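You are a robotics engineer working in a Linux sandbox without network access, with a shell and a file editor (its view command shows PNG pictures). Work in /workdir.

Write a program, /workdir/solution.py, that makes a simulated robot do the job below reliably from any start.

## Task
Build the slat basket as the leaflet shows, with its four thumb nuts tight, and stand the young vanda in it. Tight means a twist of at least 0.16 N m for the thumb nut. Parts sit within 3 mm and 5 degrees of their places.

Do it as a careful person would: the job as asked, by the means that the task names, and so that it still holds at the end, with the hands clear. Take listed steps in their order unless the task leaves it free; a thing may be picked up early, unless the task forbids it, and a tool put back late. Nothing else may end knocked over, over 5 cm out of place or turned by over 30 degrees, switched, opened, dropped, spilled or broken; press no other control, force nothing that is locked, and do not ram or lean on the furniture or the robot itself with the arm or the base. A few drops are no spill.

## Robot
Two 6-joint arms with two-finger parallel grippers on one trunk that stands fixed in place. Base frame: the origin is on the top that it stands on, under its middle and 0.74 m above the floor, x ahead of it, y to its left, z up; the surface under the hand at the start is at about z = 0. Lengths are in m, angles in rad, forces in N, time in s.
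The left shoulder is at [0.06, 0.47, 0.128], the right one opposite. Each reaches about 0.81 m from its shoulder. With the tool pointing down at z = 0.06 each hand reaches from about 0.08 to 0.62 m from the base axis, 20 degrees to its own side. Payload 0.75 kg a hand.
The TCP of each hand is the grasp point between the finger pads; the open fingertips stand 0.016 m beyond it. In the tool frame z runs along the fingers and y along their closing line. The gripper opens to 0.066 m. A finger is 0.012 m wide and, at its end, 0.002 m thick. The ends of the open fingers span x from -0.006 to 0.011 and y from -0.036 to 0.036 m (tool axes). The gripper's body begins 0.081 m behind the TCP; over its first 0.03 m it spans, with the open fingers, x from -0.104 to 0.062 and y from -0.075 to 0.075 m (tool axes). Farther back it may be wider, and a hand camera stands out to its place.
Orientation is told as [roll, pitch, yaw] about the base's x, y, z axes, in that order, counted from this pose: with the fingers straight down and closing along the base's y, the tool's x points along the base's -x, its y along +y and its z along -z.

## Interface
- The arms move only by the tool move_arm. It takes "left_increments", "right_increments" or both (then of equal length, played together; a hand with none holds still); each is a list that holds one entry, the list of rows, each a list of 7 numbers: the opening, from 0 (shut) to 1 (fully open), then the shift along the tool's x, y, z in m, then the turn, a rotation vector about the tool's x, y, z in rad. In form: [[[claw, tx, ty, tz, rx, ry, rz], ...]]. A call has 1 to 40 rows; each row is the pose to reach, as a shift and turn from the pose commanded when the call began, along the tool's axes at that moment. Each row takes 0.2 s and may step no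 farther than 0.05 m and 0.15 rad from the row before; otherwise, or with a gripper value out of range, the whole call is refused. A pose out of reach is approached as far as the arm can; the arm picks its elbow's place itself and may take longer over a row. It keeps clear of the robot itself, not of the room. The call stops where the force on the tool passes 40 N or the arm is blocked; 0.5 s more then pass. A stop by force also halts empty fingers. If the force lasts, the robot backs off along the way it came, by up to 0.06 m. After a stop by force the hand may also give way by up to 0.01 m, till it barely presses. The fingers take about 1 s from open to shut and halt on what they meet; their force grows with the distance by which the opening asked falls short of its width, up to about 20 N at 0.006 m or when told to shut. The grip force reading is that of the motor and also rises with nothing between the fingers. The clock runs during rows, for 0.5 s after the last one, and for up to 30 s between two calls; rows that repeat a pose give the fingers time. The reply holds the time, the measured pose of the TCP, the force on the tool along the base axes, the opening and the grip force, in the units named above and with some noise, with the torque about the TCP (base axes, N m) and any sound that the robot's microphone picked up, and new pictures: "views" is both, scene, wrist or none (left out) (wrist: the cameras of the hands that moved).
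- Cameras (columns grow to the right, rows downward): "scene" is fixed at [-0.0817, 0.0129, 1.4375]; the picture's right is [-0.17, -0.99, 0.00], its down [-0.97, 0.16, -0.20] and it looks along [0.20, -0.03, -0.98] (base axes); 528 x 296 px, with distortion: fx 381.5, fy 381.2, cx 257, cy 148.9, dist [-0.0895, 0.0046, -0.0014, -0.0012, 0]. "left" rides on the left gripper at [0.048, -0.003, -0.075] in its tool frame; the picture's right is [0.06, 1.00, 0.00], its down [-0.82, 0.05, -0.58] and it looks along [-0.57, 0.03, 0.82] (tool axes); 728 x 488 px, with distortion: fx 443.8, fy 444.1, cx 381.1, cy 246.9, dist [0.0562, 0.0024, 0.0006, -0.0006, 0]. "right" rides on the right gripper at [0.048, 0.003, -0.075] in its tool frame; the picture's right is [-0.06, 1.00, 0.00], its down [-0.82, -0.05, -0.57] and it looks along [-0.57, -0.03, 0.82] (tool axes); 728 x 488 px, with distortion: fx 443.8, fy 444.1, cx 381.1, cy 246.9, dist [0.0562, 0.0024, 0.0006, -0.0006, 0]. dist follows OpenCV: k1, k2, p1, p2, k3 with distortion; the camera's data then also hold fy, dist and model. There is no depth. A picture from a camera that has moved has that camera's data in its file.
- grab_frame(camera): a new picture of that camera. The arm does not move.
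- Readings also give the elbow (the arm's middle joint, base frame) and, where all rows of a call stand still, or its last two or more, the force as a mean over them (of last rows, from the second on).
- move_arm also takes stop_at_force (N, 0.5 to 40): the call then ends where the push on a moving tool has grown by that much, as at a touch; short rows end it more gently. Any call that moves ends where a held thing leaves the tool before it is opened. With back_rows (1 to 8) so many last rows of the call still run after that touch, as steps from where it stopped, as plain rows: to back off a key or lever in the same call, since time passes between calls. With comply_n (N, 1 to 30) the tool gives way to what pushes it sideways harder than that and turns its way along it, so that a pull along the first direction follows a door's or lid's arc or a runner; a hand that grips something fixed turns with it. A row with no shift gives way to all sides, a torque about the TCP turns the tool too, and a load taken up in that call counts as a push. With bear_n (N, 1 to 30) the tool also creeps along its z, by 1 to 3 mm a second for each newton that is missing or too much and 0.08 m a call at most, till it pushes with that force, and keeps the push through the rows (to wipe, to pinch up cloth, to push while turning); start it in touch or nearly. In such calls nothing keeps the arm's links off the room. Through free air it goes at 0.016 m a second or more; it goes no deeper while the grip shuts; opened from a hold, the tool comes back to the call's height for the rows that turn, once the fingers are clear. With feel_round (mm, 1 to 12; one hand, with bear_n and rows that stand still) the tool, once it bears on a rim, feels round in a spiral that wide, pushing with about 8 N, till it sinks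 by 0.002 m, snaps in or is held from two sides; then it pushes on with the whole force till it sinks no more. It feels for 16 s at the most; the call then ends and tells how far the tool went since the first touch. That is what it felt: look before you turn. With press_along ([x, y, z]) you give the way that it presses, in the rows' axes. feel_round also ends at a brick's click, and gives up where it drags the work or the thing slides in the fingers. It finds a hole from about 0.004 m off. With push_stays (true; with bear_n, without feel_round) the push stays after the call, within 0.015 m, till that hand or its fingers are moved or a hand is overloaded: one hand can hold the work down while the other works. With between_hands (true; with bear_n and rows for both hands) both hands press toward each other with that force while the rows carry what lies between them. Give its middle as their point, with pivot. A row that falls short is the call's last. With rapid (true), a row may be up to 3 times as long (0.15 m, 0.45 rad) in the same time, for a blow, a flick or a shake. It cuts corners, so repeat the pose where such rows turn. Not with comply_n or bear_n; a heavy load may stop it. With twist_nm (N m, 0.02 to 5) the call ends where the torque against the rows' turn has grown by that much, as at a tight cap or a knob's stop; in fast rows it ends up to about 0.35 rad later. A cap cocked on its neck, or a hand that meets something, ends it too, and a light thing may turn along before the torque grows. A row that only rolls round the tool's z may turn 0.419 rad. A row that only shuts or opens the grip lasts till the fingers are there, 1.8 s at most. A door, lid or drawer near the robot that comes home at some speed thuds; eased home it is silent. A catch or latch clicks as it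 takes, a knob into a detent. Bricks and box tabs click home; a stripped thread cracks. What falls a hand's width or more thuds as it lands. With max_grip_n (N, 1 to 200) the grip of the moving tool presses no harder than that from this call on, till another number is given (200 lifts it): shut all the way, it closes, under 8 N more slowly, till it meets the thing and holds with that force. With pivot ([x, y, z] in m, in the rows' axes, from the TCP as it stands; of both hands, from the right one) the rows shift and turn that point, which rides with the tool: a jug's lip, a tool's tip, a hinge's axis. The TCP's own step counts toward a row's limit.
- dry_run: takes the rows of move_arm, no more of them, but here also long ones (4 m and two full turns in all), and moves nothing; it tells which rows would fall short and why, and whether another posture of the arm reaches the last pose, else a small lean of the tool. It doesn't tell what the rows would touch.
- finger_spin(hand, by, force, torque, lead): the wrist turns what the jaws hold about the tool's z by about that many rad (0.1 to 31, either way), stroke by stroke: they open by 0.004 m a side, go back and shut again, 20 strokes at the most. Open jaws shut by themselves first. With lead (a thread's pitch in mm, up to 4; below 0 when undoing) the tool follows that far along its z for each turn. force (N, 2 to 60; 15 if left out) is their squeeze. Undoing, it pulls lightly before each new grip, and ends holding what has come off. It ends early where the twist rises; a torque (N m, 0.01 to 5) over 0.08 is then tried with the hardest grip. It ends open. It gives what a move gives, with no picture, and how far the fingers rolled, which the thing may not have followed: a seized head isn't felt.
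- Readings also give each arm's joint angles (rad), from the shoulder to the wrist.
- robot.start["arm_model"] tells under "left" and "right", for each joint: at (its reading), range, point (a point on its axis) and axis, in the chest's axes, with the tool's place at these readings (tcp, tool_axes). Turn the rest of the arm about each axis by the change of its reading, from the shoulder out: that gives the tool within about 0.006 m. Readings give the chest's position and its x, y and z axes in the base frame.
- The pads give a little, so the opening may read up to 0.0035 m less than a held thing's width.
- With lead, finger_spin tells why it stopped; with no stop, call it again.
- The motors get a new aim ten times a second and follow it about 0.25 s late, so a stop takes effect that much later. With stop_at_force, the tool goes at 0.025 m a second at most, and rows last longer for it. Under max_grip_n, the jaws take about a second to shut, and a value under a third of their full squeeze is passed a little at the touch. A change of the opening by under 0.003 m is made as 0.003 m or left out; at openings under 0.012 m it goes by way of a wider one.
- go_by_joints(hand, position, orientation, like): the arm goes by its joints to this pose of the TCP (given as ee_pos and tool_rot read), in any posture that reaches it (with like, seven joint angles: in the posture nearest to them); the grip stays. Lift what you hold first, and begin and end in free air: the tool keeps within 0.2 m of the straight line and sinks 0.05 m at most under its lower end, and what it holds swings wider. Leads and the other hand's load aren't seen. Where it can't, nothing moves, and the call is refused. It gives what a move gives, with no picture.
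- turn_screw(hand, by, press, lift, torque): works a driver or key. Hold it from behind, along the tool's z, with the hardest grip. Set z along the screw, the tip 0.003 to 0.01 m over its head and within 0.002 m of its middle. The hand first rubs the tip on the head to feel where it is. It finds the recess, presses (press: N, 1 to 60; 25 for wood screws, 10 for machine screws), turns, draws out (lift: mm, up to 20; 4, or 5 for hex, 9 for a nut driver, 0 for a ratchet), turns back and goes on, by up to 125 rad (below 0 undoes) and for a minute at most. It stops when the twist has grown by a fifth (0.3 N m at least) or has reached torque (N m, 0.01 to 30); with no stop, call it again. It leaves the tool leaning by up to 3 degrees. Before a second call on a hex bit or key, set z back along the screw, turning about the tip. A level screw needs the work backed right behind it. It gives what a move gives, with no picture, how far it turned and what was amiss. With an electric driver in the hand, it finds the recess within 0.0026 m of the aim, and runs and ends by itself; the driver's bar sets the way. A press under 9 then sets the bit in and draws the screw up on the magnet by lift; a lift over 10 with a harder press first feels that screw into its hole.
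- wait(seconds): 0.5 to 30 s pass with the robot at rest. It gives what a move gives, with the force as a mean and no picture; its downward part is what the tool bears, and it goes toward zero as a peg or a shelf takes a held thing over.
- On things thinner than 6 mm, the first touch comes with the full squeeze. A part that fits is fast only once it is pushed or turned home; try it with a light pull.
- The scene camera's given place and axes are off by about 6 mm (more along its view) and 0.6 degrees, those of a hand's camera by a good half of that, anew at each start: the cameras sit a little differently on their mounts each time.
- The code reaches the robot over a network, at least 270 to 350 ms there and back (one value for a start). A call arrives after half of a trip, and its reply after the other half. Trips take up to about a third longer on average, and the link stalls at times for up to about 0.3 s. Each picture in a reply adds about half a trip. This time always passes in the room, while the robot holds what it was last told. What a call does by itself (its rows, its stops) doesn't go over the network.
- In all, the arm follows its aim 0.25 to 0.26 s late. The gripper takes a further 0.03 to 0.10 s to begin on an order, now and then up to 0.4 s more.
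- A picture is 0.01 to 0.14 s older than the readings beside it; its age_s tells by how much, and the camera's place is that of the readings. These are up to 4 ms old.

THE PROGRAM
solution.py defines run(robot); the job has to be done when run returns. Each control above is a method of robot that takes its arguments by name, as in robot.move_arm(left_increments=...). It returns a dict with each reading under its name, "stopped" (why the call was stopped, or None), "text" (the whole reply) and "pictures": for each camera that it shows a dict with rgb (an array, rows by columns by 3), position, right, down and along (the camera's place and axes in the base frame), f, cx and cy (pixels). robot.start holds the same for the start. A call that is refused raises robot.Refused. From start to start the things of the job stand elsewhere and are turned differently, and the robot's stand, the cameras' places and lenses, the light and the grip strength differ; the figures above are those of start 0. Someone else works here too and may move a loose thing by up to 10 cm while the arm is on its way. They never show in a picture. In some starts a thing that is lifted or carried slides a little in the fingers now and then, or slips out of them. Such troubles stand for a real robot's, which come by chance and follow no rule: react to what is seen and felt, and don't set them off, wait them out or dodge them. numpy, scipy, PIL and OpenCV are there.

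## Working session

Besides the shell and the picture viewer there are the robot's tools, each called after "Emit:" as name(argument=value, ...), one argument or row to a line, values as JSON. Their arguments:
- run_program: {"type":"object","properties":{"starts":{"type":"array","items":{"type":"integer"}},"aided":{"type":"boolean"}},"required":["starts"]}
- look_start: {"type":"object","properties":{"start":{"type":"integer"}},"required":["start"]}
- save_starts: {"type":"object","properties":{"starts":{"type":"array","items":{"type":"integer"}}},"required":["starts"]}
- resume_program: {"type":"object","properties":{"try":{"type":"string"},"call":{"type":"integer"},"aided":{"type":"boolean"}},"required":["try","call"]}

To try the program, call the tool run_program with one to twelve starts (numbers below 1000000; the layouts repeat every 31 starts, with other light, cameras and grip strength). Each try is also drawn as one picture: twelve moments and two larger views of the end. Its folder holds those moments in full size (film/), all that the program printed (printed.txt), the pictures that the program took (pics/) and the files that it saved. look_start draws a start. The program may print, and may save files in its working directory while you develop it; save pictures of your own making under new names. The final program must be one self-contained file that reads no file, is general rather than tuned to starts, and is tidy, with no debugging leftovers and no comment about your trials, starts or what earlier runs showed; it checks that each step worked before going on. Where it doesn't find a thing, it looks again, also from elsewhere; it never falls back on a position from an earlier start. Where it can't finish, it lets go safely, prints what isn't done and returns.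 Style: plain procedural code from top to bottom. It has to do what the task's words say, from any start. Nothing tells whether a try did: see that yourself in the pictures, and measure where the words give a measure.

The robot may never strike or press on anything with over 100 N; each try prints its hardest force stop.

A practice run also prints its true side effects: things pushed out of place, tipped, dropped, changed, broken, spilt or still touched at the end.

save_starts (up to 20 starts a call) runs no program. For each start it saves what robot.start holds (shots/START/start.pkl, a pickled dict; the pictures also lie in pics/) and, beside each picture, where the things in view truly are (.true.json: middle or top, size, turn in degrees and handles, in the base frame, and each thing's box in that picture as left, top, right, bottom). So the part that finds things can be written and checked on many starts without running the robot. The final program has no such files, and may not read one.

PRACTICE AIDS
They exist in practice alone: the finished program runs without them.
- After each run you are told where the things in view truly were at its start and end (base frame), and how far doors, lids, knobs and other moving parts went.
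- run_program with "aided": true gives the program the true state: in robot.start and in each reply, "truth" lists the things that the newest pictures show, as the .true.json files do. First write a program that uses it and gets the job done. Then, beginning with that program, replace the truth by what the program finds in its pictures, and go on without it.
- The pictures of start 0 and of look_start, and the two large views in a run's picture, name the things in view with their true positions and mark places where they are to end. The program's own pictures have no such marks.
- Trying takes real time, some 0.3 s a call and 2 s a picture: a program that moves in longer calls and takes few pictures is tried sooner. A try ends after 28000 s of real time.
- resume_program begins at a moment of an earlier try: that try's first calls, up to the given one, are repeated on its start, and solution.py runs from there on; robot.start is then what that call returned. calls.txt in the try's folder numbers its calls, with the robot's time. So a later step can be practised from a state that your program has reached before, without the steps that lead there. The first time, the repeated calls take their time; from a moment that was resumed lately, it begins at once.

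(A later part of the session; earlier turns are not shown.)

```bash
cd /workdir && cat dev/m_find.py
```

```text
from m_move import *

# ---------------------------------------------------------------- finding loose things by their holes

TABLE_CORNER, TABLE_CELLS = np.array([-.12, -.68]), (840, 1360)    # a top view with 1 mm cells


def top_pixels(view, camera, z):
    rows, columns = TABLE_CELLS
    x, y = np.meshgrid(np.arange(3.5, rows, 8), np.arange(3.5, columns, 8), indexing='ij')
    points = np.dstack([x / 1000 + TABLE_CORNER[0], y / 1000 + TABLE_CORNER[1], np.full(x.shape, z)])
    seen = carry(inverse(camera), points)
    pixels = np.where((seen[..., 2:] > .3 * norm(seen)[..., None]) & (norm(seen)[..., None] < 2 * camera[2, 3]), project(view, seen), -1e4)
    return cv2.resize(pixels.astype(np.float32), (columns, rows))


def table_grey(job, views):
    x, y = np.mgrid[.05:.46:.008, -.45:.45:.008]
    colours = []
    for view in views:
        pixels = project(view, carry(inverse(camera_of(job, view)), np.dstack([x, y, 0 * x])))
        colours.append(sample(view.rgb, pixels)[in_sight(view, pixels)])
    return np.median(np.vstack(colours), 0)


def on_table(job, points, margin):
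    """Which points lie that far from the robot's feet and not behind the leaflet's edge."""
    points = np.c_[points[:, :2], np.full(len(points), .01)]
    inner, balls = carry(inverse(job.room), points), np.vstack([FIXTURES, job.leaflet_balls])
    before = (inner[:, 0] < job.leaflet[0] + .02 - margin) | (np.abs(inner[:, 1] - job.leaflet[1]) > LEAFLET_HALF_WIDTH - .02 + margin)
    return (norm(points[:, None] - balls[:, :3]) > balls[:, 3] - .01 + 1.5 * margin).all(1) & before


def patch(x_range, y_range):
    x, y = np.meshgrid(np.arange(*x_range, .03), np.arange(*y_range, .03))
    return np.c_[x.ravel(), y.ravel(), np.full(x.size, .01)]


def table_cells(job):
    cells = patch((-.08, .7), (-.63, .64))
    inner = carry(inverse(job.room), cells)
    reach = np.min([norm(cells[:, :2] - at[:2]) for at in SHOULDER.values()], 0)
    return cells[on_table(job, cells, .02) & (reach < .66) & (np.abs(inner[:, 1]) < ROOM_HALF_WIDTH - .05) & (inner[:, 0] < .28) & (np.abs(inner[:, :2]).max(1) > .08)]


def holes_in(view, camera):
    """Pixels of spots that are darker than all round them and about as large as the parts' holes."""
    pixels = top_pixels(view, camera, .01)
    free = cv2.erode(cv2.remap((~view.masked).astype(np.uint8), pixels, None, cv2.INTER_NEAREST), np.ones((11, 11), np.uint8))
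    x, y, w, h = cv2.boundingRect(free)
    if min(w, h) < 20:
        return np.zeros((0, 2))
    pixels, free = pixels[y:y + h, x:x + w], free[y:y + h, x:x + w]
    light = cv2.GaussianBlur(np.log(sample(view.rgb[..., 0].astype(np.float32), pixels) + 12), (0, 0), 1)
    around = [np.roll(light, (round(5 * np.cos(a)), round(5 * np.sin(a))), (0, 1)) for a in np.arange(12) * np.pi / 6]
    depth = cv2.GaussianBlur((np.min(around, 0) + np.mean(around, 0)) / 2 - light, (0, 0), 1)
    rows, columns = np.nonzero((depth == cv2.dilate(depth, np.ones((9, 9), np.uint8))) & (depth > .09) & (np.min(around, 0) - light > .07) & (free > 0))
    found = []
    for k in np.argsort(-depth[rows, columns])[:40]:
        window = np.s_[max(rows[k] - 3, 0):rows[k] + 4, max(columns[k] - 3, 0):columns[k] + 4]
        weight = np.maximum(depth[window] - .3 * depth[rows[k], columns[k]], 0)
        found.append((pixels[window] * weight[..., None]).sum((0, 1)) / weight.sum())
    return np.reshape(found, (-1, 2))


def colour_kind(job, view, T, points):
    """The colour at these points of a body: that of pale wood or brass, of dark wood, or none. Wood is short of blue even in glare."""
    pixels = project(view, carry(T, points))
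    pixels = pixels[in_sight(view, pixels, 1)]
    if len(pixels) < 4:
        return None
    colour = np.median(sample(view.rgb, pixels), 0)
    red, green, blue = colour / job.grey[view.side] + .02
    if colour[2] > 240 or blue / red + blue / green > 1.89:
        return 'plain'
    return 'pale' if green - blue > .4 * (red - blue) else 'dark'


BAR_MIDDLE = np.c_[np.r_[-.07, -.068, np.linspace(-.052, -.032, 8), np.linspace(.032, .052, 8), .068, .07], np.zeros(20)]
NUT_FACE = .007 * np.c_[np.cos(np.arange(12) * np.pi / 6), np.sin(np.arange(12) * np.pi / 6)]
FACES = {'pale': (BAR_MIDDLE, SLAT_TALL, ('pale',)), 'dark': (BAR_MIDDLE, SLAT_TALL, ('dark',)),
         'strap': (BAR_MIDDLE, STRAP_TALL, ('plain',)), 'nut': (NUT_FACE, NUT_TALL, ('plain', 'pale'))}


def looks_like(job, view, T, kind):
    points, z, colours = FACES[kind]
    return colour_kind(job, view, T, np.c_[points, np.full(len(points), z)]) in colours


def bar_from_hole(view, camera, hole, z):
    """The pose of the bar with this hole at one end whose long edges show best."""
    spot = on_plane(camera, pixel_rays(view, hole), z)
    poses = flat_pose(spot[0], spot[1], np.radians(np.arange(0, 360, 1.))) @ shift(x=PITCH)
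    along = np.linspace(-.072, .072, 30)
    lines = [np.c_[along, np.full(30, sign * y), np.full(30, z)] for sign in (-1, 1) for y in (.006, .01)]
    lines += [np.c_[np.full(30, x), along / 14, np.full(30, z)] for x in (-.073, -.078)]
    pixels = project(view, carry(inverse(camera) @ poses, np.vstack(lines)))
    colour, seen = sample(view.lab, pixels).reshape(360, 3, 2, 30, 3), in_sight(view, pixels).reshape(360, 3, 2, 30).all(2)
    contrast = np.sqrt(norm(colour[:, :, 0] - colour[:, :, 1])) * seen
    inner = np.sqrt(norm(colour[:, 0, 0] - colour[:, 1, 0])) * seen[:, 0] * seen[:, 1]
    score = ((contrast.sum(2) / (seen.sum(2) + 3)) @ [1, 1, .5] - inner.sum(1) / (seen[:, 0].sum(1) + 3)) * (seen[:, :2].sum((1, 2)) > 14)
    return poses[np.argmax(score)]


def body_spread(*sizes):
    return np.diag(sizes) ** 2.


def convincing(job, view, fit, kind):
    share, support = {'nut': (.6, .85), 'strap': (.3, .6)}.get(kind, (.22, .68))
    return bool(fit) and fit.support > support and fit.count > share * len(SHAPES[kind][0]) and looks_like(job, view, fit.T, kind)


def candidates(job, view, holes):
    """Slats, straps and nuts that fit the picture round these holes, best first."""
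    camera, found = camera_of(job, view), []
    for hole in holes:
        spot = on_plane(camera, pixel_rays(view, hole), NUT_TALL)
        colour = colour_kind(job, view, inverse(camera), spot + np.c_[.8 * NUT_FACE, np.zeros(12)])
        for kind in [kind for kind, face in FACES.items() if colour in face[2]]:
            T = flat_pose(spot[0], spot[1], 0) if kind == 'nut' else bar_from_hole(view, camera, hole, FACES[kind][1])
            fit = fit_edges(view, SHAPES[kind], inverse(camera) @ T, body_spread(.002, .002, .002, .01, .01, .03), reach=5)
            if convincing(job, view, fit, kind) and abs((camera @ fit.T)[2, 3]) < .008:
                found.append((kind, fit))
    kept = []
    for kind, fit in sorted(found, key=lambda item: -item[1].support * item[1].count):
        if not any(overlap(camera @ fit.T, kind, camera @ other.T, sort) for sort, other in kept):
            kept.append((kind, fit))
    return kept


def spine(T, kind):
    return carry(T, np.c_[np.linspace(-.065, .065, 14) * (kind != 'nut'), np.zeros((14, 2))])[:, :2]


def overlap(A, kind, B, sort):
    return norm(spine(A, kind)[:, None] - spine(B, sort)).min() < .013


def best_matches(image, pattern, count=4):
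    """The poses at which a pattern, a function of the distances along and across, best matches a top view with 3 mm cells."""
    grid, yaws = np.dstack([*np.mgrid[-38:39, -38:39] * .003, np.zeros((77, 77))]), np.radians(np.arange(-90, 90, 4))
    kernels = [pattern(*np.abs(np.moveaxis(carry(turn(2, -yaw), grid), -1, 0))[:2]) for yaw in yaws]
    scores, poses = np.array([cv2.filter2D(np.float32(image), -1, np.float32(kernel)) for kernel in kernels]), []
    for _ in range(count):
        k, row, column = np.unravel_index(np.argmax(scores), scores.shape)
        poses.append(flat_pose(*(TABLE_CORNER + np.array([row, column]) * .003 + .001), yaws[k]))
        scores[np.abs(wrap(yaws - yaws[k], np.pi)) < .3, max(row - 8, 0):row + 9, max(column - 8, 0):column + 9] = -1e9
    return poses


def base_pattern(x, y):
    wood = ((x < .075) & (np.abs(y - PITCH) < .009)) | ((x < .037) & (y < .075))
    return np.where(wood, 1 + 2. * (x > .04), -.8 * ((x < .088) & (y < .088)))


def base_guesses(job, view):
    """The likeliest poses of the bare base, by matching its outline in a top view of the picture."""
    pixels = top_pixels(view, camera_of(job, view), .02)[1::3, 1::3]
    red, green, blue = np.moveaxis(sample(view.rgb, pixels) / job.grey[view.side], -1, 0)
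    wooden = np.clip((red - blue) / (red + .02) / .15 - 1.3, -1, 1)
    return best_matches(np.where(green - blue > .35 * (red - blue), wooden, -1) * in_sight(view, pixels), base_pattern)


def search_fit(view, shape, start, spread, tries, enough=.85, screens=(), favour=0.):
    """The best of several fits begun at poses scattered round start; the one begun at start itself is favoured."""
    best, score, scatter = None, 0., np.random.default_rng(0).multivariate_normal(np.zeros(6), spread, tries)
    for k in range(tries):
        fit = fit_edges(view, shape, start @ twist_pose(scatter[k] * (k > 0)), spread, screens, 16)
        fit = fit and fit_edges(view, shape, fit.T, spread, screens, 6)
        if fit and fit.support > score:
            best, score = fit, fit.support + favour * (k == 0)
        if best and best.support > enough:
            break
    return best


def find_base(job, view):
    for T in base_guesses(job, view)[:2]:
        fit = search_fit(view, BASE, inverse(camera_of(job, view)) @ T, body_spread(.004, .004, .012, .04, .04, .04), 25)
        if fit and fit.count > 300 and fit.support > .75:
            return fit
    return None


def facing_like(job, view, thing, fit):
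    """The fit, turned about the vertical as far as the thing's symmetry allows, to match the thing's known yaw."""
    angle = yaw_of(pose_of(job, thing)) - yaw_of(camera_of(job, view) @ fit.T)
    spin = turn(2, angle if thing.kind == 'nut' else angle - wrap(angle, np.pi))
    A = adjoint(inverse(spin))
    return Record(**{**vars(fit), 'T': fit.T @ spin, 'offset': A @ fit.offset, 'cover': A @ fit.cover @ A.T})


def inside_basket(job, T):
    return np.abs((inverse(pose_of(job, job.base)) @ T)[:2, 3]).max() < .072


def basket_shape(job):
    """The base with what has been put on it; these parts have some play and count less."""
    return joined([BASE] + [moved_shape(SHAPES[kind], seat, 2) for kind, seat in job.placed if kind != 'vanda'])


def note_things(job, view):
    """Enters the loose parts that the picture shows, and counts against those that it should show and doesn't."""
    (camera, motion), sightings, absent = camera_motion(job, view), [], []
    eye, screens = camera[:3, 3], [(basket_shape(job)[1], inverse(camera) @ pose_of(job, job.base))]
    for thing in loose_parts(job):
        T, _, _, spread = expected(job, camera, motion, thing)
        line = np.c_[spine(pose_of(job, thing), thing.kind), np.full(14, .01)]
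        shown = in_sight(view, project(view, carry(inverse(camera), line)), 12) & (norm(line - eye) < 1.8 * eye[2])
        shown[shown] = ~blocked_sight(job, eye, line[shown], [thing])
        if shown.mean() > .4:
            fit = fit_edges(view, SHAPES[thing.kind], T, 4 * spread + body_spread(.001, .001, .0005, .005, .005, .01), screens, reach=7)
            if convincing(job, view, fit, thing.kind) and (thing.kind == 'nut' or fit.matched[np.abs(fit.points[:, 0]) > .056].sum() > 14):
                sightings.append((thing, fit))
            elif shown.all():
                absent.append(thing)
    holes = holes_in(view, camera)
    spots = on_plane(camera, pixel_rays(view, holes), .012)
    known = np.vstack([np.full((1, 2), 9.)] + [spine(camera @ fit.T, thing.kind) for thing, fit in sightings])
    fresh = (norm(spots[:, None, :2] - known).min(1) > .014) & ~blocked_sight(job, eye, spots, loose_parts(job))
    for kind, fit in candidates(job, view, holes[fresh]):
        T = camera @ fit.T
        if on_table(job, spine(T, kind), 0.).all() and not inside_basket(job, T) and not any(overlap(T, kind, camera @ other.T, thing.kind) for thing, other in sightings):
            same = [thing for thing in job.things if thing.kind == kind and norm((pose_of(job, thing) - T)[:2, 3]) < .016]
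            if same or not any(thing.seen > 2 and overlap(pose_of(job, thing), thing.kind, T, kind) and not thing.missed for thing in loose_parts(job)):
                thing = same[0] if same else add_thing(job, kind, T)
                sightings.append((thing, facing_like(job, view, thing, fit)))
    learn(job, view, sightings)
    found = [thing for thing, _ in sightings]
    for thing in loose_parts(job):
        if not among(thing, found):
            thing.missed += among(thing, absent)
            covered = any(overlap(pose_of(job, thing), thing.kind, pose_of(job, other), other.kind) for other in found if other.kind != 'nut')
            if thing.missed > (thing.seen > 1) or covered:
                log('forget', thing.kind, thing.name, thing.seen, covered, pose_of(job, thing)[:2, 3] * 1000)  #D
                drop_thing(job, thing)
    return found


def loose_parts(job):
    return [thing for thing in job.things if thing.kind in FACES and not thing.stray]


def base_frame(job):
    return shift(*job.mean[job.base.slot][:2])


def find_leaflet(job, views):
    """The middle of the leaflet's lower edge, counted from the base: there the table gives way to a bright sheet; and how clear that is."""
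    x, y = np.mgrid[.1:.3:.003, -.39:.39:.003]
    rise, count = 0, 0
    for view in views:
        pixels = project(view, carry(inverse(camera_of(job, view)) @ base_frame(job), np.dstack([x, y, 0 * x])))
        light, seen = np.log(sample(view.lab[..., 0], pixels) + 5), in_sight(view, pixels)
        rise, count = rise + (seen[4:] & seen[:-4]) * (np.clip(light[4:] - light[:-4], 0, .1) / .05 - 1), count + (seen[4:] & seen[:-4])
    inside = np.abs(np.arange(-85, 86)[None] * .003) < LEAFLET_HALF_WIDTH
    score = cv2.filter2D(np.float32(rise / (count + .3)), -1, np.float32(2 * inside - 1) / inside.size) * (np.abs(y[0]) < .13)
    row, column = np.unravel_index(np.argmax(score), score.shape)
    log('leaflet', x[row + 2, 0] * 1000, y[0, column] * 1000, score.max(), np.sort(score.max(1))[-8], len(views))  #D
    return np.array([x[row + 2, 0], y[0, column]]), score.max()


# ---------------------------------------------------------------- finding the vanda by its green

def tint_of(job, view, tint):
    """From -1 to 1, how far each pixel has the leaves' green or the nuts' brass."""
    red, green, blue = np.moveaxis(cv2.GaussianBlur(view.rgb / job.grey[view.side], (0, 0), 1), -1, 0)
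    if tint == 'green':
        amount = (green - np.maximum(red, blue)) / (green + .06) / .08 - 1.5
    else:
        amount = (green - blue) / (np.abs(red - blue) + .06) / .04 - 13.3
    return cv2.GaussianBlur(np.clip(amount, -1, 1).astype(np.float32), (0, 0), 2.8)


def tint_votes(job, views, points, tint='green'):
    """For each point, how far the pictures have that tint there, summed over those that show it."""
    votes = np.zeros(points.shape[:-1])
    for view in views:
        if tint not in vars(view):
            vars(view)[tint] = tint_of(job, view, tint)
        seen = carry(inverse(camera_of(job, view)), points)
        pixels = project(view, seen)
        votes += sample(vars(view)[tint], pixels) * (in_sight(view, pixels) & (seen[..., 2] > .05))
    return votes


def vanda_score(job, views, poses):
    """How green the pictures are on the stem and the leaves' ribs.
    Lying, the leaves show edge on: then the stem counts most, and that it ends at the roots."""
    whole = tint_votes(job, views, carry(poses, VANDA)).mean(1)
    if poses[0, 2, 2] > .6:
        return whole
    votes = tint_votes(job, views, carry(poses, np.linspace([0, 0, .03], [0, 0, .17], 29)))
    return .8 * votes[:, 6:].mean(1) - .3 * np.maximum(votes[:, :5] + len(views) / 2, 0).mean(1) + .4 * np.minimum(whole, .1)


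def fit_vanda(job, views, start, reach=.005, tilting=False):
    """Slides and turns the vanda from start till it lies on green; gives the pose and how green that is."""
    fits = []
    for T in both_ways(start):
        for spread in np.geomspace(reach, .0003, 9 + 9 * tilting):
            x, y, swing, spin, a, b = job.dice.normal(0, spread, (6, 160)) * (np.arange(160) > 0)
            middle, tilt = shift(*carry(T, STEM)[-1]), shift(z=.028) @ turn(0, 8 * a * tilting) @ turn(1, 8 * b * tilting) @ shift(z=-.028)
            poses = middle @ flat_pose(x, y, 8 * swing) @ inverse(middle) @ T @ turn(2, 15 * spin * (T[2, 2] > .6)) @ tilt
            score = vanda_score(job, views, poses)
            T = poses[np.argmax(score)]
        fits.append((T, score.max()))
    return max(fits, key=lambda fit: fit[1])


def centre_stem(job, views, T):
    """Shifts the vanda till its stem is midway between the stem's two edges in the slanting pictures that show both;
    also tells whether those fix its place in every direction."""
    ways, misses, offsets = [[.1, 0], [0, .1]], [0., 0.], np.arange(-64, 65) * .00025
    axis, wide = carry(T, STEM - [0, 0, .007]), round(STEM_WIDTH / .00025)
    for view in views:
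        sight = axis[10] - camera_of(job, view)[:3, 3]
        aside = np.cross(T[:3, 2], sight)
        pixels = project(view, carry(inverse(camera_of(job, view)), axis[:, None] + offsets[:, None] * aside / norm(aside)))
        reddening = np.gradient(sample(view.lab, pixels)[..., 1], axis=1) * in_sight(view, pixels)
        pairs = np.tanh(np.maximum(np.minimum(-reddening[:, :-wide], reddening[:, wide:]), 0) / 1.5).mean(0)
        log('   stem view', round(float(norm(aside) / norm(sight)), 2), round(float(pairs.max()), 2), (offsets[np.argmax(pairs)] + STEM_WIDTH / 2) * 1000)  #D
        if pairs.max() > .3 and norm(aside) > .35 * norm(sight):
            ways.append(aside[:2] / norm(aside))
            misses.append(offsets[np.argmax(pairs)] + STEM_WIDTH / 2)
    move, _, _, strengths = np.linalg.lstsq(np.array(ways), np.array(misses), rcond=None)
    log('stem', np.round(np.degrees(np.arctan2(*np.transpose(ways)[::-1]))[2:]), np.array(misses[2:]) * 1000, strengths.min())  #D
    return shift(*move) @ T, strengths.min() > .55


def find_vanda(job, views):
    """The likeliest pose of the vanda on the table and how green that is; once it has been handled it may lie."""
    x, y = np.mgrid[-.1:.7:.005, -.66:.66:.005]
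    low, yaws = tint_votes(job, views, np.dstack([x, y, .02 + 0 * x])), np.radians(np.arange(0, 360, 4))
    stem = np.mean([tint_votes(job, views, np.dstack([x, y, z + 0 * x])) for z in np.linspace(.062, .13, 6)], 0)
    foot, crown = np.argmax(stem - .3 * np.maximum(low, 0)), np.argmax(cv2.GaussianBlur(np.maximum(low, 0), (0, 0), 4))
    standing = flat_pose(x.flat[foot], y.flat[foot], yaws)
    fallen = shift(x=np.arange(-.17, -.07, .01), z=.0316) @ turn(1, 1.71) @ turn(2, np.pi / 2)
    lying = flat_pose(x.flat[crown], y.flat[crown], yaws)[:, None] @ fallen
    tries = [(standing, .005)] + [(lying.reshape(-1, 4, 4), .012)] * ('vanda' in job.last_place)
    return max([fit_vanda(job, views, poses[np.argmax(vanda_score(job, views, poses))], reach) for poses, reach in tries], key=lambda fit: fit[1])


# ---------------------------------------------------------------- finding a part that has fallen on its side or on another

HALF_SECTION = {'pale': (.008, .007), 'dark': (.008, .007), 'strap': (.008, .00125), 'nut': (.0105, .006)}    # half width, half height
NUT_BALL = .006 * np.vstack([np.eye(3), -np.eye(3)])


def odd_cells(job, views):
    """A top view of how much the pictures differ from the bare table, where nothing known stands."""
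    odd, count = 0, 0
    for view in views:
        pixels = top_pixels(view, camera_of(job, view), .008)[1::3, 1::3]
        rgb, seen = sample(view.rgb, pixels), in_sight(view, pixels)
        odd, count = odd + seen * np.clip(norm(np.log((rgb + 12.) / (cv2.medianBlur(rgb, 21) + 12.))) / .2 - .5, 0, 1), count + seen
    free, balls, cells = np.zeros(odd.shape, np.uint8), room_balls(job), table_cells(job)
    for value, discs in ((1, np.c_[cells, np.full(len(cells), .04)]), (0, balls[balls[:, 2] < .04])):
        for x, y, _, radius in (discs - [*TABLE_CORNER, 0, -.003]) / .003:
            cv2.circle(free, (round(y), round(x)), round(radius), value, -1)
    return free * odd / (count + .3)


def fit_stray(job, view, kind, starts, spread, tries):
    """The best fit of a part in any posture near these poses; None unless it is convincing."""
    back, middle = inverse(camera_of(job, view)), np.c_[.6 * FACES[kind][0], np.full(len(FACES[kind][0]), HALF_SECTION[kind][1])]
    screens = [(basket_shape(job)[1], back @ pose_of(job, job.base))]
    fits = filter(None, [search_fit(view, STRAY_SHAPES[kind], back @ T, spread, tries, screens=screens) for T in starts])
    fits = [fit for fit in fits if fit.count > .2 * len(STRAY_SHAPES[kind][0]) and colour_kind(job, view, fit.T, middle) in FACES[kind][2]]
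    fit = max(fits, key=lambda fit: fit.support * fit.count ** .2, default=None)
    log('   stray fit', *(fit and (fit.count, fit.support, (inverse(back) @ fit.T)[:3, 3] * 1000, (inverse(back) @ fit.T)[:3, 2] * 100) or ()))  #D
    return fit if fit and fit.support > (.72 if kind == 'nut' else .62) else None


def grounded(job, view, fit, kind):
    """The fitted pose; one that nearly touches the table is slid along the line of sight till it does."""
    camera = camera_of(job, view)
    T = camera @ fit.T
    low, sight = carry(T, STRAY_SHAPES[kind][0][:, :3])[:, 2].min(), carry(T, fit.points).mean(0) - camera[:3, 3]
    return shift(*-sight * low / sight[2] * (low < .0105)) @ T


def new_stray(job, views, T, kind):
    """Whether a part fitted at T is not known yet and, if it is a nut, shows as brass in any of the pictures."""
    known = any(thing.kind == kind and norm((pose_of(job, thing) - T)[:3, 3]) < .012 for thing in job.things)
    ball = carry(T, NUT_BALL + [0, 0, NUT_DISC])
    return not known and (kind != 'nut' or any(tint_votes(job, [view], ball, 'brass').mean() > 0 for view in views))


def meet_stray(job, views, kind):
    """Enters a part that these pictures show lying on its side or propped on another."""
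    wide, tall = HALF_SECTION[kind]
    length, found = .01 if kind == 'nut' else .075, []
    lies = np.array([shift(z=wide) @ turn(0, -np.pi / 2 - .11 * (kind == 'strap')) @ shift(z=-tall), shift(z=.007)])
    odd = odd_cells(job, views)
    for guess in best_matches(odd, lambda x, y: 1.3 * ((x < length) & (y < .007)) - .3 * ((x < length + .012) & (y < .024))):
        line = np.c_[spine(guess, kind), np.full(14, .008)]
        seen = [carry(inverse(camera_of(job, view)), line) for view in views]
        shown = [in_sight(view, project(view, points)).mean() - norm(points).mean() for view, points in zip(views, seen)]
        for view in [views[k] for k in np.argsort(shown)[-2:]]:
            fit = fit_stray(job, view, kind, (both_ways(guess)[:, None] @ lies).reshape(-1, 4, 4), body_spread(.004, .003, .003, .08, .05, .05), 6)
            found += [(fit.support, grounded(job, view, fit, kind))] if fit else []
    found = [(support, T) for support, T in found if new_stray(job, views, T, kind)]
    if found:
        add_thing(job, kind, max(found, key=lambda item: item[0])[1], stray=True)


def fit_nut(job, views, start):
    """How far the pictures agree on a nut posed about like start, and the pose that fits them best."""
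    fits = [(view, fit_stray(job, view, 'nut', [start], body_spread(.002, .002, .002, .12, .12, .01), 5)) for view in views]
    fits = [(fit.support, camera_of(job, view) @ fit.T) for view, fit in fits if fit]
    fits = [(max(support - (norm((T - start) @ [0, 0, NUT_DISC, 1]) / .012) ** 2, 0), T) for support, T in fits]
    return sum(support for support, _ in fits), max(fits, key=lambda item: item[0], default=(0, start))[1]


def hide_nuts(job, view):
    """Masks the nuts that are known, on the rods or on the table."""
    poses = [pose_of(job, job.base) @ seat for kind, seat in job.placed if kind == 'nut']
    rays = pixel_rays(view, np.dstack(np.indices(view.masked.shape)[::-1]))
    for T in poses + [pose_of(job, thing) for thing in job.things if thing.kind == 'nut']:
        middle = (inverse(camera_of(job, view)) @ T @ [0, 0, NUT_DISC, 1])[:3]
        view.masked = view.masked | (norm(np.cross(rays, middle)) < .0135 * norm(rays))


def find_high_nut(job, views):
    """The pose of a loose nut that these pictures show on top of the basket; None if they show none."""
    for view in views:
        hide_nuts(job, view)
    postures = np.vstack([turn(1, [0, np.pi]), turn(2, np.arange(8) * np.pi / 4) @ turn(1, np.pi / 2)]) @ shift(z=-NUT_DISC)
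    spots, found = carry(pose_of(job, job.base), np.mgrid[-.078:.079:.003, -.072:.073:.003, .089:.12:.003].reshape(3, -1).T), []
    votes = tint_votes(job, views, spots[:, None] + NUT_BALL, 'brass').mean(1)
    for _ in range(3):
        spot = spots[np.argmax(votes)]
        found += [fit_nut(job, views, shift(*spot) @ posture) for posture in postures if votes.max() > .5]
        log('brass', votes.max(), carry(inverse(pose_of(job, job.base)), spot[None])[0] * 1000, len(views), np.array([s for s, _ in found[-10:]]))  #D
        votes[norm(spots - spot) < .02] = 0
    support, T = max(found, key=lambda item: item[0], default=(0, None))
    return T if support > 1.1 else None
```

```bash
cd /workdir && cat dev/m_est.py; cat tmp/z1.py; cat tmp/x1.py; cat dev/lab.py dev/exp.py; cat tmp/expsol.py tmp/labsol.py; cat tmp/ed.py; nproc
```

```text
from m_shape import *

# ---------------------------------------------------------------- what is known: the arms' errors and the things' places
# One Gaussian holds, for each arm, six joint offsets, four flex gains and the camera's mount, then x, y and yaw of each thing.

ARM_SPREAD = np.array([.02, .02, .02, .03, .04, .04] + [.02, .02, .05, .05] + [.002, .002, .004, .005, .005, .005])
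ARM_SLOT = {'left': slice(0, 16), 'right': slice(16, 32)}
SLOTS = 48
PICTURE_SPREAD = np.diag(np.array([.0003] * 3 + [.0012] * 3) ** 2)
FIT_SPREAD = np.diag(np.array([.00015] * 3 + [.01, .003, .001]) ** 2)


def new_belief():
    return np.zeros(32 + 3 * SLOTS), np.diag(np.r_[ARM_SPREAD, ARM_SPREAD, np.ones(3 * SLOTS)] ** 2)


def gravity_loads(side, q):
    """Rough gravity torques on the second to the fifth joint."""
    shoulder, elbow, wrist, tcp = arm_frames(side, q)
    masses = [elbow[..., :3, 3], wrist[..., :3, 3], (wrist[..., :3, 3] + tcp[..., :3, 3]) / 2]
    joints = [(shoulder, 1, masses), (elbow, 1, masses[1:]), (elbow @ shift(z=FOREARM), 2, masses[2:]), (wrist, 1, masses[2:])]
    return np.stack([sum((np.cross(m - T[..., :3, 3], [0, 0, -1]) * T[..., :3, axis]).sum(-1) for m in loads) / len(loads) for T, axis, loads in joints], -1)


def joint_errors(side, q, errors):
    flex = gravity_loads(side, q) * errors[..., 6:10]
    return errors[..., :6] + np.concatenate([0 * flex[..., :1], flex, 0 * flex[..., :1]], -1)


def true_pose(job, side, q):
    return forward(side, q + joint_errors(side, q, job.mean[ARM_SLOT[side]]))


def joints_for(job, side, T):
    """The joint readings at which the TCP truly has the pose T."""
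    q = solve_joints(side, T)
    return q - joint_errors(side, q, job.mean[ARM_SLOT[side]])


def camera_mount(side, errors):
    return MOUNT[side] @ twist_pose(errors[10:])


def camera_pose(view, errors):
    return forward(view.side, view.q + joint_errors(view.side, view.q, errors)) @ camera_mount(view.side, errors)


def camera_of(job, view):
    return camera_pose(view, job.mean[ARM_SLOT[view.side]])


def adjoint(T):
    A = np.zeros((6, 6))
    A[:3, :3] = A[3:, 3:] = T[:3, :3]
    A[:3, 3:] = np.cross(T[:3, 3], T[:3, :3].T).T
    return A


def camera_motion(job, view):
    """The camera's pose and its twist, in its own frame, for a change of each entry of the belief."""
    errors = job.mean[ARM_SLOT[view.side]]
    camera = camera_pose(view, errors)
    J = np.zeros((6, len(job.mean)))
    J[:, ARM_SLOT[view.side]] = np.array([pose_twist(inverse(camera) @ camera_pose(view, errors + d)) for d in np.eye(16) * 1e-6]).T * 1e6
    return camera, J


def pose_of(job, thing):
    return flat_pose(*job.mean[thing.slot]) @ thing.lie


def put_thing(job, thing, T, spread=.02):
    """Forgets where the thing was and takes it to be near T; only a stray keeps the height and the tilt of T."""
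    job.mean[thing.slot] = T[0, 3], T[1, 3], yaw_of(T)
    job.cover[thing.slot, :] = job.cover[:, thing.slot] = 0
    job.cover[thing.slot, thing.slot] = np.diag([spread, spread, 10 * spread]) ** 2
    thing.lie = inverse(flat_pose(*job.mean[thing.slot])) @ T if thing.stray else np.eye(4)


def add_thing(job, kind, T, stray=False):
    taken = [thing.slot.start for thing in job.things]
    first = next(k for k in range(32, len(job.mean), 3) if k not in taken)
    job.things.append(Record(kind=kind, slot=slice(first, first + 3), stray=stray, seen=0, missed=0, tries=0))
    job.things[-1].name, job.names = job.names, job.names + 1  #D
    put_thing(job, job.things[-1], T)
    return job.things[-1]


def among(thing, things):
    return any(thing is other for other in things)


def drop_thing(job, thing):
    job.last_place[thing.kind] = pose_of(job, thing)[:2, 3]
    job.things = [other for other in job.things if other is not thing]


def expected(job, camera, motion, thing):
    """The thing's pose in the camera's frame, how it depends on the belief and on the picture's own error, and its covariance."""
    B = pose_of(job, thing)
    T = inverse(camera) @ B
    A = adjoint(inverse(T))
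    J = -A @ motion
    J[:2, thing.slot.start:thing.slot.start + 2] = B[:2, :2].T
    J[5, thing.slot.start + 2] = 1
    return T, J, A, J @ job.cover @ J.T + A @ PICTURE_SPREAD @ A.T + FIT_SPREAD


def absorb(job, J, miss, noise):
    PJ = job.cover @ J.T
    gain = np.linalg.solve(J @ PJ + noise, PJ.T).T
    job.mean += gain @ miss
    job.cover -= gain @ PJ.T
    job.cover = (job.cover + job.cover.T) / 2


def surprise(fit, T, spread):
    miss = fit.offset - pose_twist(inverse(fit.T) @ T)
    return miss, miss @ np.linalg.solve(spread + fit.cover, miss)


def learn(job, view, sightings):
    """Updates the belief from the things fitted in one picture; a thing far from where it was expected has been moved."""
    camera, motion = camera_motion(job, view)
    rows = []
    for thing, fit in sightings:
        for _ in range(2):
            T, J, A, spread = expected(job, camera, motion, thing)
            miss, size = surprise(fit, T, spread)
            if size < 30:
                rows.append((J, miss, A, fit.cover + FIT_SPREAD))
                break
            put_thing(job, thing, camera @ fit.T)
        thing.seen, thing.missed = thing.seen + 1, 0
    if rows:
        J, miss, A, noise = zip(*rows)
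        absorb(job, np.vstack(J), np.concatenate(miss), block_diag(*noise) + np.vstack(A) @ PICTURE_SPREAD @ np.vstack(A).T)


def learn_mount(job, view):
    """The fingers' outline tells how the camera sits on the hand."""
    slot = np.arange(len(job.mean))[ARM_SLOT[view.side]][10:]
    mount = MOUNT[view.side] @ twist_pose(job.mean[slot])
    A = adjoint(mount)
    bare = Record(**{**vars(view), 'masked': np.zeros_like(view.masked)})
    fit = fit_edges(bare, finger_shape(view.width), inverse(mount), A @ np.diag(ARM_SPREAD[10:] ** 2) @ A.T, reach=36)
    if fit and fit.support > .8:
        J = np.zeros((6, len(job.mean)))
        J[:, slot] = -A
        absorb(job, J, surprise(fit, inverse(mount), np.eye(6))[0], 2 * fit.cover + np.diag([.0003] * 3 + [.006] * 3) ** 2)


def hand_view(job, reply, side):
    view = plain_view(reply['pictures'][side])
    view.side, view.q, view.width = side, solve_joints(side, read_pose(reply, side)), reply[side + '_grip_width']
    hide_fingers(job, view)
    return view


def hide_fingers(job, view):
    view.masked = finger_mask(view, camera_mount(view.side, job.mean[ARM_SLOT[view.side]]), view.width)
import sys; sys.path.insert(0,'/workdir/tmp')
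from x1 import *
m_find.log=lambda *a: print('   ',*[np.round(x,2) if isinstance(x,(np.ndarray,float)) else x for x in a])
C={169:((.3491,.0136,-5),(.354,.014,-6)),170:((.3323,-.099,-3),(.328,-.098,176)),171:((.3238,-.0906,-1),(.32,-.091,179)),172:((.3363,.0114,-2.3),(.341,.01,-3)),
174:((.345,.0233,-2),(.34,.026,178)),175:((.3458,.015,-1),(.342,.016,178)),177:((.349,.0122,1.5),(.345,.009,180)),179:((.3322,-.095,-3),(.337,-.095,-2)),
180:((.3468,.0128,0.2),(.343,.014,180)),188:((.3503,-.0018,-.6),(.357,-.002,0)),190:((.3147,.0828,-4.7),(.319,.082,-5))}
out=[]
for s,(b,v) in C.items():
    run=f'039_start{s}'; ns=sorted(int(os.path.basename(f).split('_')[0]) for f in glob.glob(f'/workdir/runs/{run}/pics/*.png'))
    S=[ns[-1]]
    for n in ns[::-1][1:]:
        if S[0]-n<=2 and len(S)<6: S.insert(0,n)
        else: break
    base=flat_pose(b[0],b[1],np.radians(b[2])); true=inverse(base)@flat_pose(v[0],v[1],np.radians(v[2]),.028)@shift(x=-.0045)
    if hasattr(load,'fix'): del load.fix
    V=[load(run,n,base) for n in S]; job=jobfor(V)
    print(s,S,[round(float(x.support),2) for x in V],'true',(true[:2,3]*1000).round(1))
    G=[x for x in V if x.support>.6]
    T,g=fit_vanda(job,G,shift(z=.028)@turn(2,yaw_of(true)),.012); T2,sure=centre_stem(job,G,T)
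    print('   => coarse',(T[:2,3]*1000).round(1),'fine',(T2[:2,3]*1000).round(1),sure,'err',((T2-true)[:2,3]*1000).round(1))
    out.append((s,job,V,true))
pickle.dump(out,open('/workdir/tmp/vset2.pkl','wb'))
import sys,json,glob,os,pickle; sys.path.insert(0,'/workdir/dev')
from m_job import *
import m_find,m_look,m_est
from sheet import sheet
FULL=Record(placed=STEPS[:18]); SHAPE=basket_shape(FULL)
def load(run,n,base,vanda=True):
    f=glob.glob(f'/workdir/runs/{run}/pics/{n:03d}_*.png')[0]; d=json.load(open(f[:-3]+'json')); d['rgb']=cv2.imread(f)[...,::-1].copy()
    v=plain_view(d); v.side=os.path.basename(f)[4:-4]; v.n=n
    v.masked=finger_mask(v,MOUNT[v.side],.066)
    C=np.eye(4); C[:3,:3]=np.transpose([d['right'],d['down'],d['along']]); C[:3,3]=d['position']
    best=None
    for k in range(3):
        rs=np.random.default_rng(k)
        for _ in range(40):
            T=twist_pose(np.r_[rs.normal(0,.004,3),rs.normal(0,.035,3)])@(inverse(C)@base) if not hasattr(load,'fix') or _>3 else load.fix@inverse(C)@base
            fit=fit_edges(v,SHAPE,T,body_spread(.01,.01,.01,.04,.04,.04),[(VANDA_BOXES,T@shift(z=.028))],20)
            fit=fit and fit_edges(v,SHAPE,fit.T,body_spread(.004,.004,.004,.02,.02,.02),[(VANDA_BOXES,fit.T@shift(z=.028))],8)
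            if fit and fit.count>100 and (not best or fit.support>best.support): best=fit
            if best and best.support>.8: break
        if best and best.support>.72: break
    v.camera=inverse(best.T); v.support=best.support
    if best.support>.72: load.fix=best.T@inverse(inverse(C)@base)
    return v
m_find.camera_of=lambda job,v:v.camera
m_find.log=lambda *a: print('   ',*[np.round(x,1) if isinstance(x,np.ndarray) else x for x in a])
def jobfor(V):
    g={s:np.median(np.vstack([v.rgb[~v.masked][::50] for v in V]),0) for s in SIDES}
    return Record(grey=g,dice=np.random.default_rng(0))
if __name__=='__main__':
    run='036_start157'; base=flat_pose(.3465,-.0012,np.radians(1.5)); ims=[];lab=[]; allv=[]
    g=cv2.imread(glob.glob(f'/workdir/runs/{run}/pics/888_*.png')[0])[...,::-1][300:400,300:420].reshape(-1,3); 
    job=Record(grey={s:np.median(g,0) for s in SIDES},dice=np.random.default_rng(0)); print(job.grey)
    for S in ((886,887,888),(901,902,903),(917,918,919),(932,933,934)):
        V=[load(run,n,base) for n in S]; print(S,[round(v.support,2) for v in V]); allv.append(V)
        for yaw in (0,np.pi):
            T,gr=fit_vanda(job,V,shift(z=.028)@turn(2,yaw),.012); print('  fit',(T[:2,3]*1000).round(1),np.degrees(yaw_of(T)).round(1),round(gr,2))
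        T=centre_stem(job,V,T); print('  stem',(T[:2,3]*1000).round(1))
    for v in V: ims.append(spots_on(v,carry(inverse(v.camera)@T,VANDA))[0:380,170:600])
    for v in V: ims.append(spots_on(v,carry(inverse(v.camera)@flat_pose(.0039,-.004,np.radians(-1.5),.028),VANDA))[0:380,170:600])
    sheet(ims,3,scale=1.4)
    pickle.dump((job,allv),open('/workdir/tmp/v157.pkl','wb'))
from m_job import *
import dbg,exp,m_nut,m_move,m_part,m_job,m_look,rec
from rec import Rec
real=m_part.moving_grips
def backwards(job,thing):
    grips=hand_pose(0.,0.,NUT_DISC,0.,-np.array([.7,.62,.54]))@shift(-.0035,0,.0035-FINGERTIP)
    return grips,np.zeros(3),tilted_nut(-1.42)
def lay(job,spots,grips,rest):
    """puts a nut on the basket and forgets it"""
    best=None
    for nut in [t for t in job.things if t.kind=='nut']:
        for arm in job.arms.values():
            take_c=taking_costs(job,arm,pose_of(job,nut),'nut',grips,[nut])
            for spot in spots:
                c=take_c+strain(job,arm,pose_of(job,job.base)@spot@rest@grips,(0,HOVER),.036)
                e,k=np.unravel_index(np.argmin(c),c.shape)
                if np.isfinite(c.min()) and (not best or c.min()<best.cost): best=Record(cost=c.min(),arm=arm,thing=nut,end=turns_of('nut')[e],grip=grips[k],rest=rest,spot=spot)
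    log('LAY',best and best.cost)
    if not best or not check_basket(job,best.arm) or not take(job,best): return False
    put_down(job,best.arm,pose_of(job,job.base)@best.spot)
    if 'nut' not in missing(job): drop_thing(job,job.things[-1])
    return True
def recover(job):
    for k in range(2):
        if 'nut' in missing(job): search(job,'nut',NUT_SEATS[2])
        log('NUTS',missing(job),[(t.stray,(pose_of(job,t)[:3,3]*1000).round()) for t in job.things if t.kind=='nut'])
def run(robot):
    rec.LIMIT[0]=700
    job=exp.resumed(robot)
    if lay(job,[shift(x,.01,.0835)@turn(2,a) for x in (-.06,.06) for a in np.arange(4)*np.pi/2],grips_for('nut')[0],np.eye(4)): recover(job)
    g,_,rest=backwards(job,None)
    if lay(job,[shift(x,0,.0835)@turn(2,a) for x in (-.06,.06) for a in (0,np.pi)],g,rest): recover(job)
    empty_hands(job)
    for arm in job.arms.values(): put_aside(job,arm); park(job,arm)
from m_job import *
import dbg,m_job,m_nut,glob,os
from rec import Rec
def where(robot):
    """finds the checkpoint whose time matches"""
    for f in sorted(glob.glob(f'/workdir/runs/0*_start*/dbg.txt')):
        for l in open(f):
            w=l.split()
            if len(w)>3 and w[2]=='CHECKPOINT' and abs(float(w[1][:-1])-robot.start['t'])<.6:
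                j=pickle.load(open(glob.glob(os.path.dirname(f)+f'/job_{int(w[0]):04d}_*.pkl')[0],'rb'))
                if all(np.abs(a.q-solve_joints(s,read_pose(robot.start,s))).max()<.03 for s,a in j.arms.items()): return f.split('/')[-2],int(w[0])
import pickle
def resumed(robot):
    job=dbg.resume(robot,*where(robot)); take_readings(job,job.robot.start)
    return job
def finish(job):
    build(job)
    for arm in job.arms.values(): put_aside(job,arm); park(job,arm)
def run(robot):
    if robot.start['t']>1: finish(resumed(robot))
    else:
        robot=Rec(robot); dbg.S['robot']=robot; m_job.run(robot)
import sys,traceback; sys.path.insert(0,'/workdir/dev')
import dbg,exp
def run(robot):
    try: exp.run(robot)
    except Exception:
        dbg.log(traceback.format_exc()); print('EXC',traceback.format_exc()[-200:])
import sys,traceback; sys.path.insert(0,'/workdir/dev')
import dbg,lab
def run(robot):
    try: lab.run(robot)
    except Exception:
        dbg.log(traceback.format_exc()); print('EXC',traceback.format_exc()[-200:])
def sub(f,a,b):
    s=open(f).read(); assert s.count(a)==1,(f,a,s.count(a)); open(f,'w').write(s.replace(a,b))
def between(f,a,b,new):
    s=open(f).read(); i=s.index(a); j=s.index(b,i) if b else len(s); open(f,'w').write(s[:i]+new+s[j:])
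F,L,P,N,J,M,R,PL,E,SH=['/workdir/dev/m_%s.py'%n for n in 'find look part nut job move rods plan est shape'.split()]
2
```

```bash
cd /workdir && grep -h "VANDA" runs/03[3-8]_start*/dbg.txt | awk '{print}' | head -70; cat dev/replay.py dev/rec.py dev/dbg.py tmp/w6.py tmp/x8.py
```

```text
635 1630s VANDA [1.7 1.7] -0.19
650 1672s VANDA [-1.3 -1.1] -0.09
638 1698s VANDA [-8.3 -0.3] -0.31
653 1743s VANDA [ 1.1 -1.9] -0.48
668 1788s VANDA [0.2 1.3] 0.02
673 1856s VANDA [0.  0.3] -0.08
616 1698s VANDA [ 0.3 -1.5] -3.17
633 1758s VANDA [-0.5 -1.8] 0.58
649 1813s VANDA [-0.4 -1.8] 1.51
627 1697s VANDA [ 2.4 -0.8] 0.77
642 1743s VANDA [-0.6  0.2] -1.12
663 1862s VANDA [1.2 0.5] 1.11
637 1701s VANDA [-0.5 -1.5] 1.20
678 1840s VANDA [-1.3  1. ] -0.45
591 1629s VANDA [2.5 2. ] 1.12
608 1682s VANDA [-0.  -3.6] -2.73
624 1734s VANDA [-0.7 -1.5] 1.43
640 1769s VANDA [-0.7  1.3] 0.71
396 1013s VANDA [-1.  -1.6] -4.54
413 1067s VANDA [-1.   0.6] 1.43
413 1067s VANDA SET True
"""replay.py CODEDIR RUN call... : replays a try with the code it ran, saves the job at these calls and all basket_fit inputs."""
import sys,pickle,copy,os
sys.path.insert(0,sys.argv[1])
import dbg; from rec import load
import m_job,m_look,m_rods,m_nut,m_part
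import numpy as np
run=sys.argv[2]; calls=set(map(int,sys.argv[3:])); L=load(run); J=[None]; fits=[]
class Done(Exception): pass
class R:
    Refused=type('Refused',(Exception,),{}); start=L[0][2]; n=1; last=L[0][2]
    def __getattr__(s,name):
        def call(**kw):
            if s.n-1 in calls:
                job=J[0]; job.robot=None; pickle.dump(job,open(f'/workdir/runs/{run}/job_{s.n-1:04d}_mid.pkl','wb')); job.robot=s; print('saved',s.n-1)
            if s.n>=len(L): raise Done
            n,k,r=L[s.n]
            same=n==name and set(k)==set(kw) and all(np.shape(k[x])==np.shape(kw[x]) and np.allclose(k[x],kw[x],atol=3e-3) for x in k if 'incr' in x)
            if not same:
                if name=='move_arm' and n=='go_by_joints': raise s.Refused('row steps')
                print('diverged at',s.n,n,name); raise Done
            s.n+=1; s.last=r if 't' in r else s.last
            return r
        return call
rob=R()
for m in list(sys.modules.values()):
    if getattr(m,'__name__','').startswith('m_'):
        m.log=lambda *a:None; m.picture=lambda *a:None; m.checkpoint=lambda *a:None
real=m_look.basket_fit
def spy(job,view,screens=(),doubt=1.,**k):
    fit=real(job,view,screens,doubt,**k)
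    fits.append(dict(n=rob.n-1,side=view.side,q=view.q,width=view.width,mean=job.mean.copy(),cover=job.cover.copy(),placed=list(job.placed),screens=screens,doubt=doubt,slot=job.base.slot,
        load=copy.deepcopy(job.arms[view.side].load),old=fit and (fit.T,fit.count,fit.support)))
    return fit
for m in (m_look,m_part,m_rods,m_nut,m_job): m.basket_fit=spy
import glob
eng=[]; rl=m_rods.load_height; ae=m_rods.aim_errors; SEAT=[None]
def ae2(job,arm,seat,q): SEAT[0]=seat; return ae(job,arm,seat,q)
m_rods.aim_errors=m_nut.aim_errors=ae2
def lh(job,arm):
    h=rl(job,arm); r=L[rob.n-1][2]
    if r['pictures'] and not (eng and eng[-1]['n']==rob.n-1):
        eng.append(dict(n=rob.n-1,side=arm.side,q=arm.q,mean=job.mean.copy(),cover=job.cover.copy(),placed=list(job.placed),slot=job.base.slot,load=copy.deepcopy(arm.load),seat=SEAT[0],h=h))
    return h
m_rods.load_height=m_nut.load_height=lh
for f in sorted(glob.glob(f'/workdir/runs/{run}/job_*_p*.pkl')):
    rob.n=int(f.split('job_')[1][:4])+1; job=J[0]=pickle.load(open(f,'rb')); job.robot=rob; m_job.STOP[0]=len(job.placed)+1
    if len(job.placed)<int(os.environ.get('FROM',0)): continue
    try: m_job.build(job)
    except Done: pass
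print('replayed',rob.n,'of',len(L)); pickle.dump(fits,open(f'/workdir/runs/{run}/basket_fits.pkl','wb'))
pickle.dump(eng,open(f'/workdir/runs/{run}/engage.pkl','wb'))
import pickle,time,os,re
LIMIT=[6000]
class Rec:
    """records all calls and replies"""
    def __init__(s,robot):
        s._r=robot; s.start=robot.start; s.Refused=robot.Refused; s.f=open('log.pkl','wb'); s.n=0; s.put('start',{},robot.start); s.t0=time.time(); s.last=robot.start
    def put(s,name,kw,r): pickle.dump((name,kw,r),s.f); s.f.flush(); s.n+=1
    def __getattr__(s,name):
        def call(**kw):
            if time.time()-s.t0>LIMIT[0]: raise RuntimeError('real time limit')
            r=getattr(s._r,name)(**kw); s.put(name,kw,r); s.last=r if 't' in r else s.last
            for k in r:
                if not re.match('left|right|chest|stop|text|pictures|t$|taken|truth',k):
                    import dbg; dbg.log('EXTRA',k,r[k])
            return r
        return call
def load(run):
    L=[]
    with open(os.path.join('/workdir/runs',run,'log.pkl'),'rb') as f:
        while True:
            try: L.append(pickle.load(f))
            except (EOFError,pickle.UnpicklingError): return L
import pickle,time,os,numpy as np
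np.set_printoptions(suppress=True,linewidth=220,precision=1)
S=dict(robot=None,f=None)
def fmt(a):
    return f'{a:.2f}' if isinstance(a,(float,np.floating)) else str(a)
def log(*a):
    r=S['robot']
    if r is None: print(*map(fmt,a)); return
    if S['f'] is None: S['f']=open('dbg.txt','w')
    print(r.n-1,f"{r.last['t']:.0f}s",*map(fmt,a),file=S['f'],flush=True)
def checkpoint(job,tag):
    r=S['robot']
    if r is None: return
    rob=job.robot; job.robot=None; views={s:a.view for s,a in job.arms.items()}
    pickle.dump(job,open(f'job_{r.n-1:04d}_{tag}.pkl','wb')); job.robot=rob
    log('CHECKPOINT',tag,'cpu',round(time.process_time()),'real',round(time.time()-r.t0),*[x for a in job.arms.values() for x in (a.sag*1000,a.play*1000)])
def picture(name,im):
    import cv2; r=S['robot']
    cv2.imwrite(f'dbg_{r.n-1 if r else 0:04d}_{name}.jpg',im[...,::-1])
def resume(robot,run,call):
    """loads the checkpoint of that call"""
    import glob; from rec import Rec
    robot=Rec(robot); robot.n=call+1; S['robot']=robot
    job=pickle.load(open(glob.glob(f'/workdir/runs/{run}/job_{call:04d}_*.pkl')[0],'rb')); job.robot=robot
    for a in job.arms.values():
        if not hasattr(a,'barred'): a.barred=[]
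    for k,v in dict(last_place={},stuck=False,vanda_tries=0,base_known=True).items():
        if not hasattr(job,k): setattr(job,k,v)
    for t in job.things:
        if not hasattr(t,'lie'): t.lie=np.eye(4); t.stray=False
    return job
import ast,collections,sys,pickle,importlib.util
t=ast.parse(open('/workdir/dev/built.py').read())
names=[n.id for s in t.body if isinstance(s,ast.Assign) for x in s.targets for n in ast.walk(x) if isinstance(n,ast.Name) and isinstance(n.ctx,ast.Store)]+[s.name for s in t.body if isinstance(s,ast.FunctionDef)]
print([n for n,c in collections.Counter(names).items() if c>1])
spec=importlib.util.spec_from_file_location('b','/workdir/dev/built.py'); b=importlib.util.module_from_spec(spec); spec.loader.exec_module(b)
f=open('/workdir/runs/034_start58/log.pkl','rb')
class Done(Exception): pass
class R:
    Refused=type('Refused',(Exception,),{}); n=0; start=pickle.load(f)[2]
    def __getattr__(s,name):
        def call(**kw):
            s.n+=1
            if s.n>int(sys.argv[1]): raise Done
            n,k,r=pickle.load(f)
            if n!=name or k.get('views')!=kw.get('views'): print('differs at',s.n); raise Done
            return r
        return call
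try: b.run(R())
except Done: print('replayed')
import sys,time,glob,pickle; sys.path.insert(0,'/workdir/dev')
from m_job import *
import m_part
m_part.log=lambda *a:None
cases={'159':shift(-.047,-.0618,.1125)@turn(2,np.arctan2(-.9,.45))@turn(1,np.pi/2)@shift(z=-NUT_DISC),
 'strap flat':shift(.041,.06,.1005),'slat flat':shift(.06,.01,.0835),'slat flip':shift(-.06,-.01,.0835+.012)@turn(1,np.pi),'slat rim':shift(-.06,-.01,.0835+.0113)@turn(1,np.pi/2)@shift(z=-NUT_DISC),
 'floor mid':shift(0,0,.028),'floor side':shift(.029,.025,.028),'floor rim':shift(.029,-.02,.039)@turn(1,np.pi/2)@shift(z=-NUT_DISC),'floor flip':shift(0,0.01,.04)@turn(1,np.pi),'rod':shift(-.06,-.06,.109)}
for f in sorted(glob.glob('/workdir/runs/034_start*/job_*_p15.pkl'))[:6]:
    job=pickle.load(open(f,'rb')); out=[]
    for name,T in cases.items():
        later=Record(**{**vars(job),'things':list(job.things)})
        nut=add_thing(job,'nut',pose_of(job,job.base)@T,stray=True)
        p=plan_move(job,[nut],NUT_SEATS[2],later); drop_thing(job,nut)
        out.append(f'{name}: {p and round(p.cost,1)}')
    print(f.split('/')[-2],out)
```

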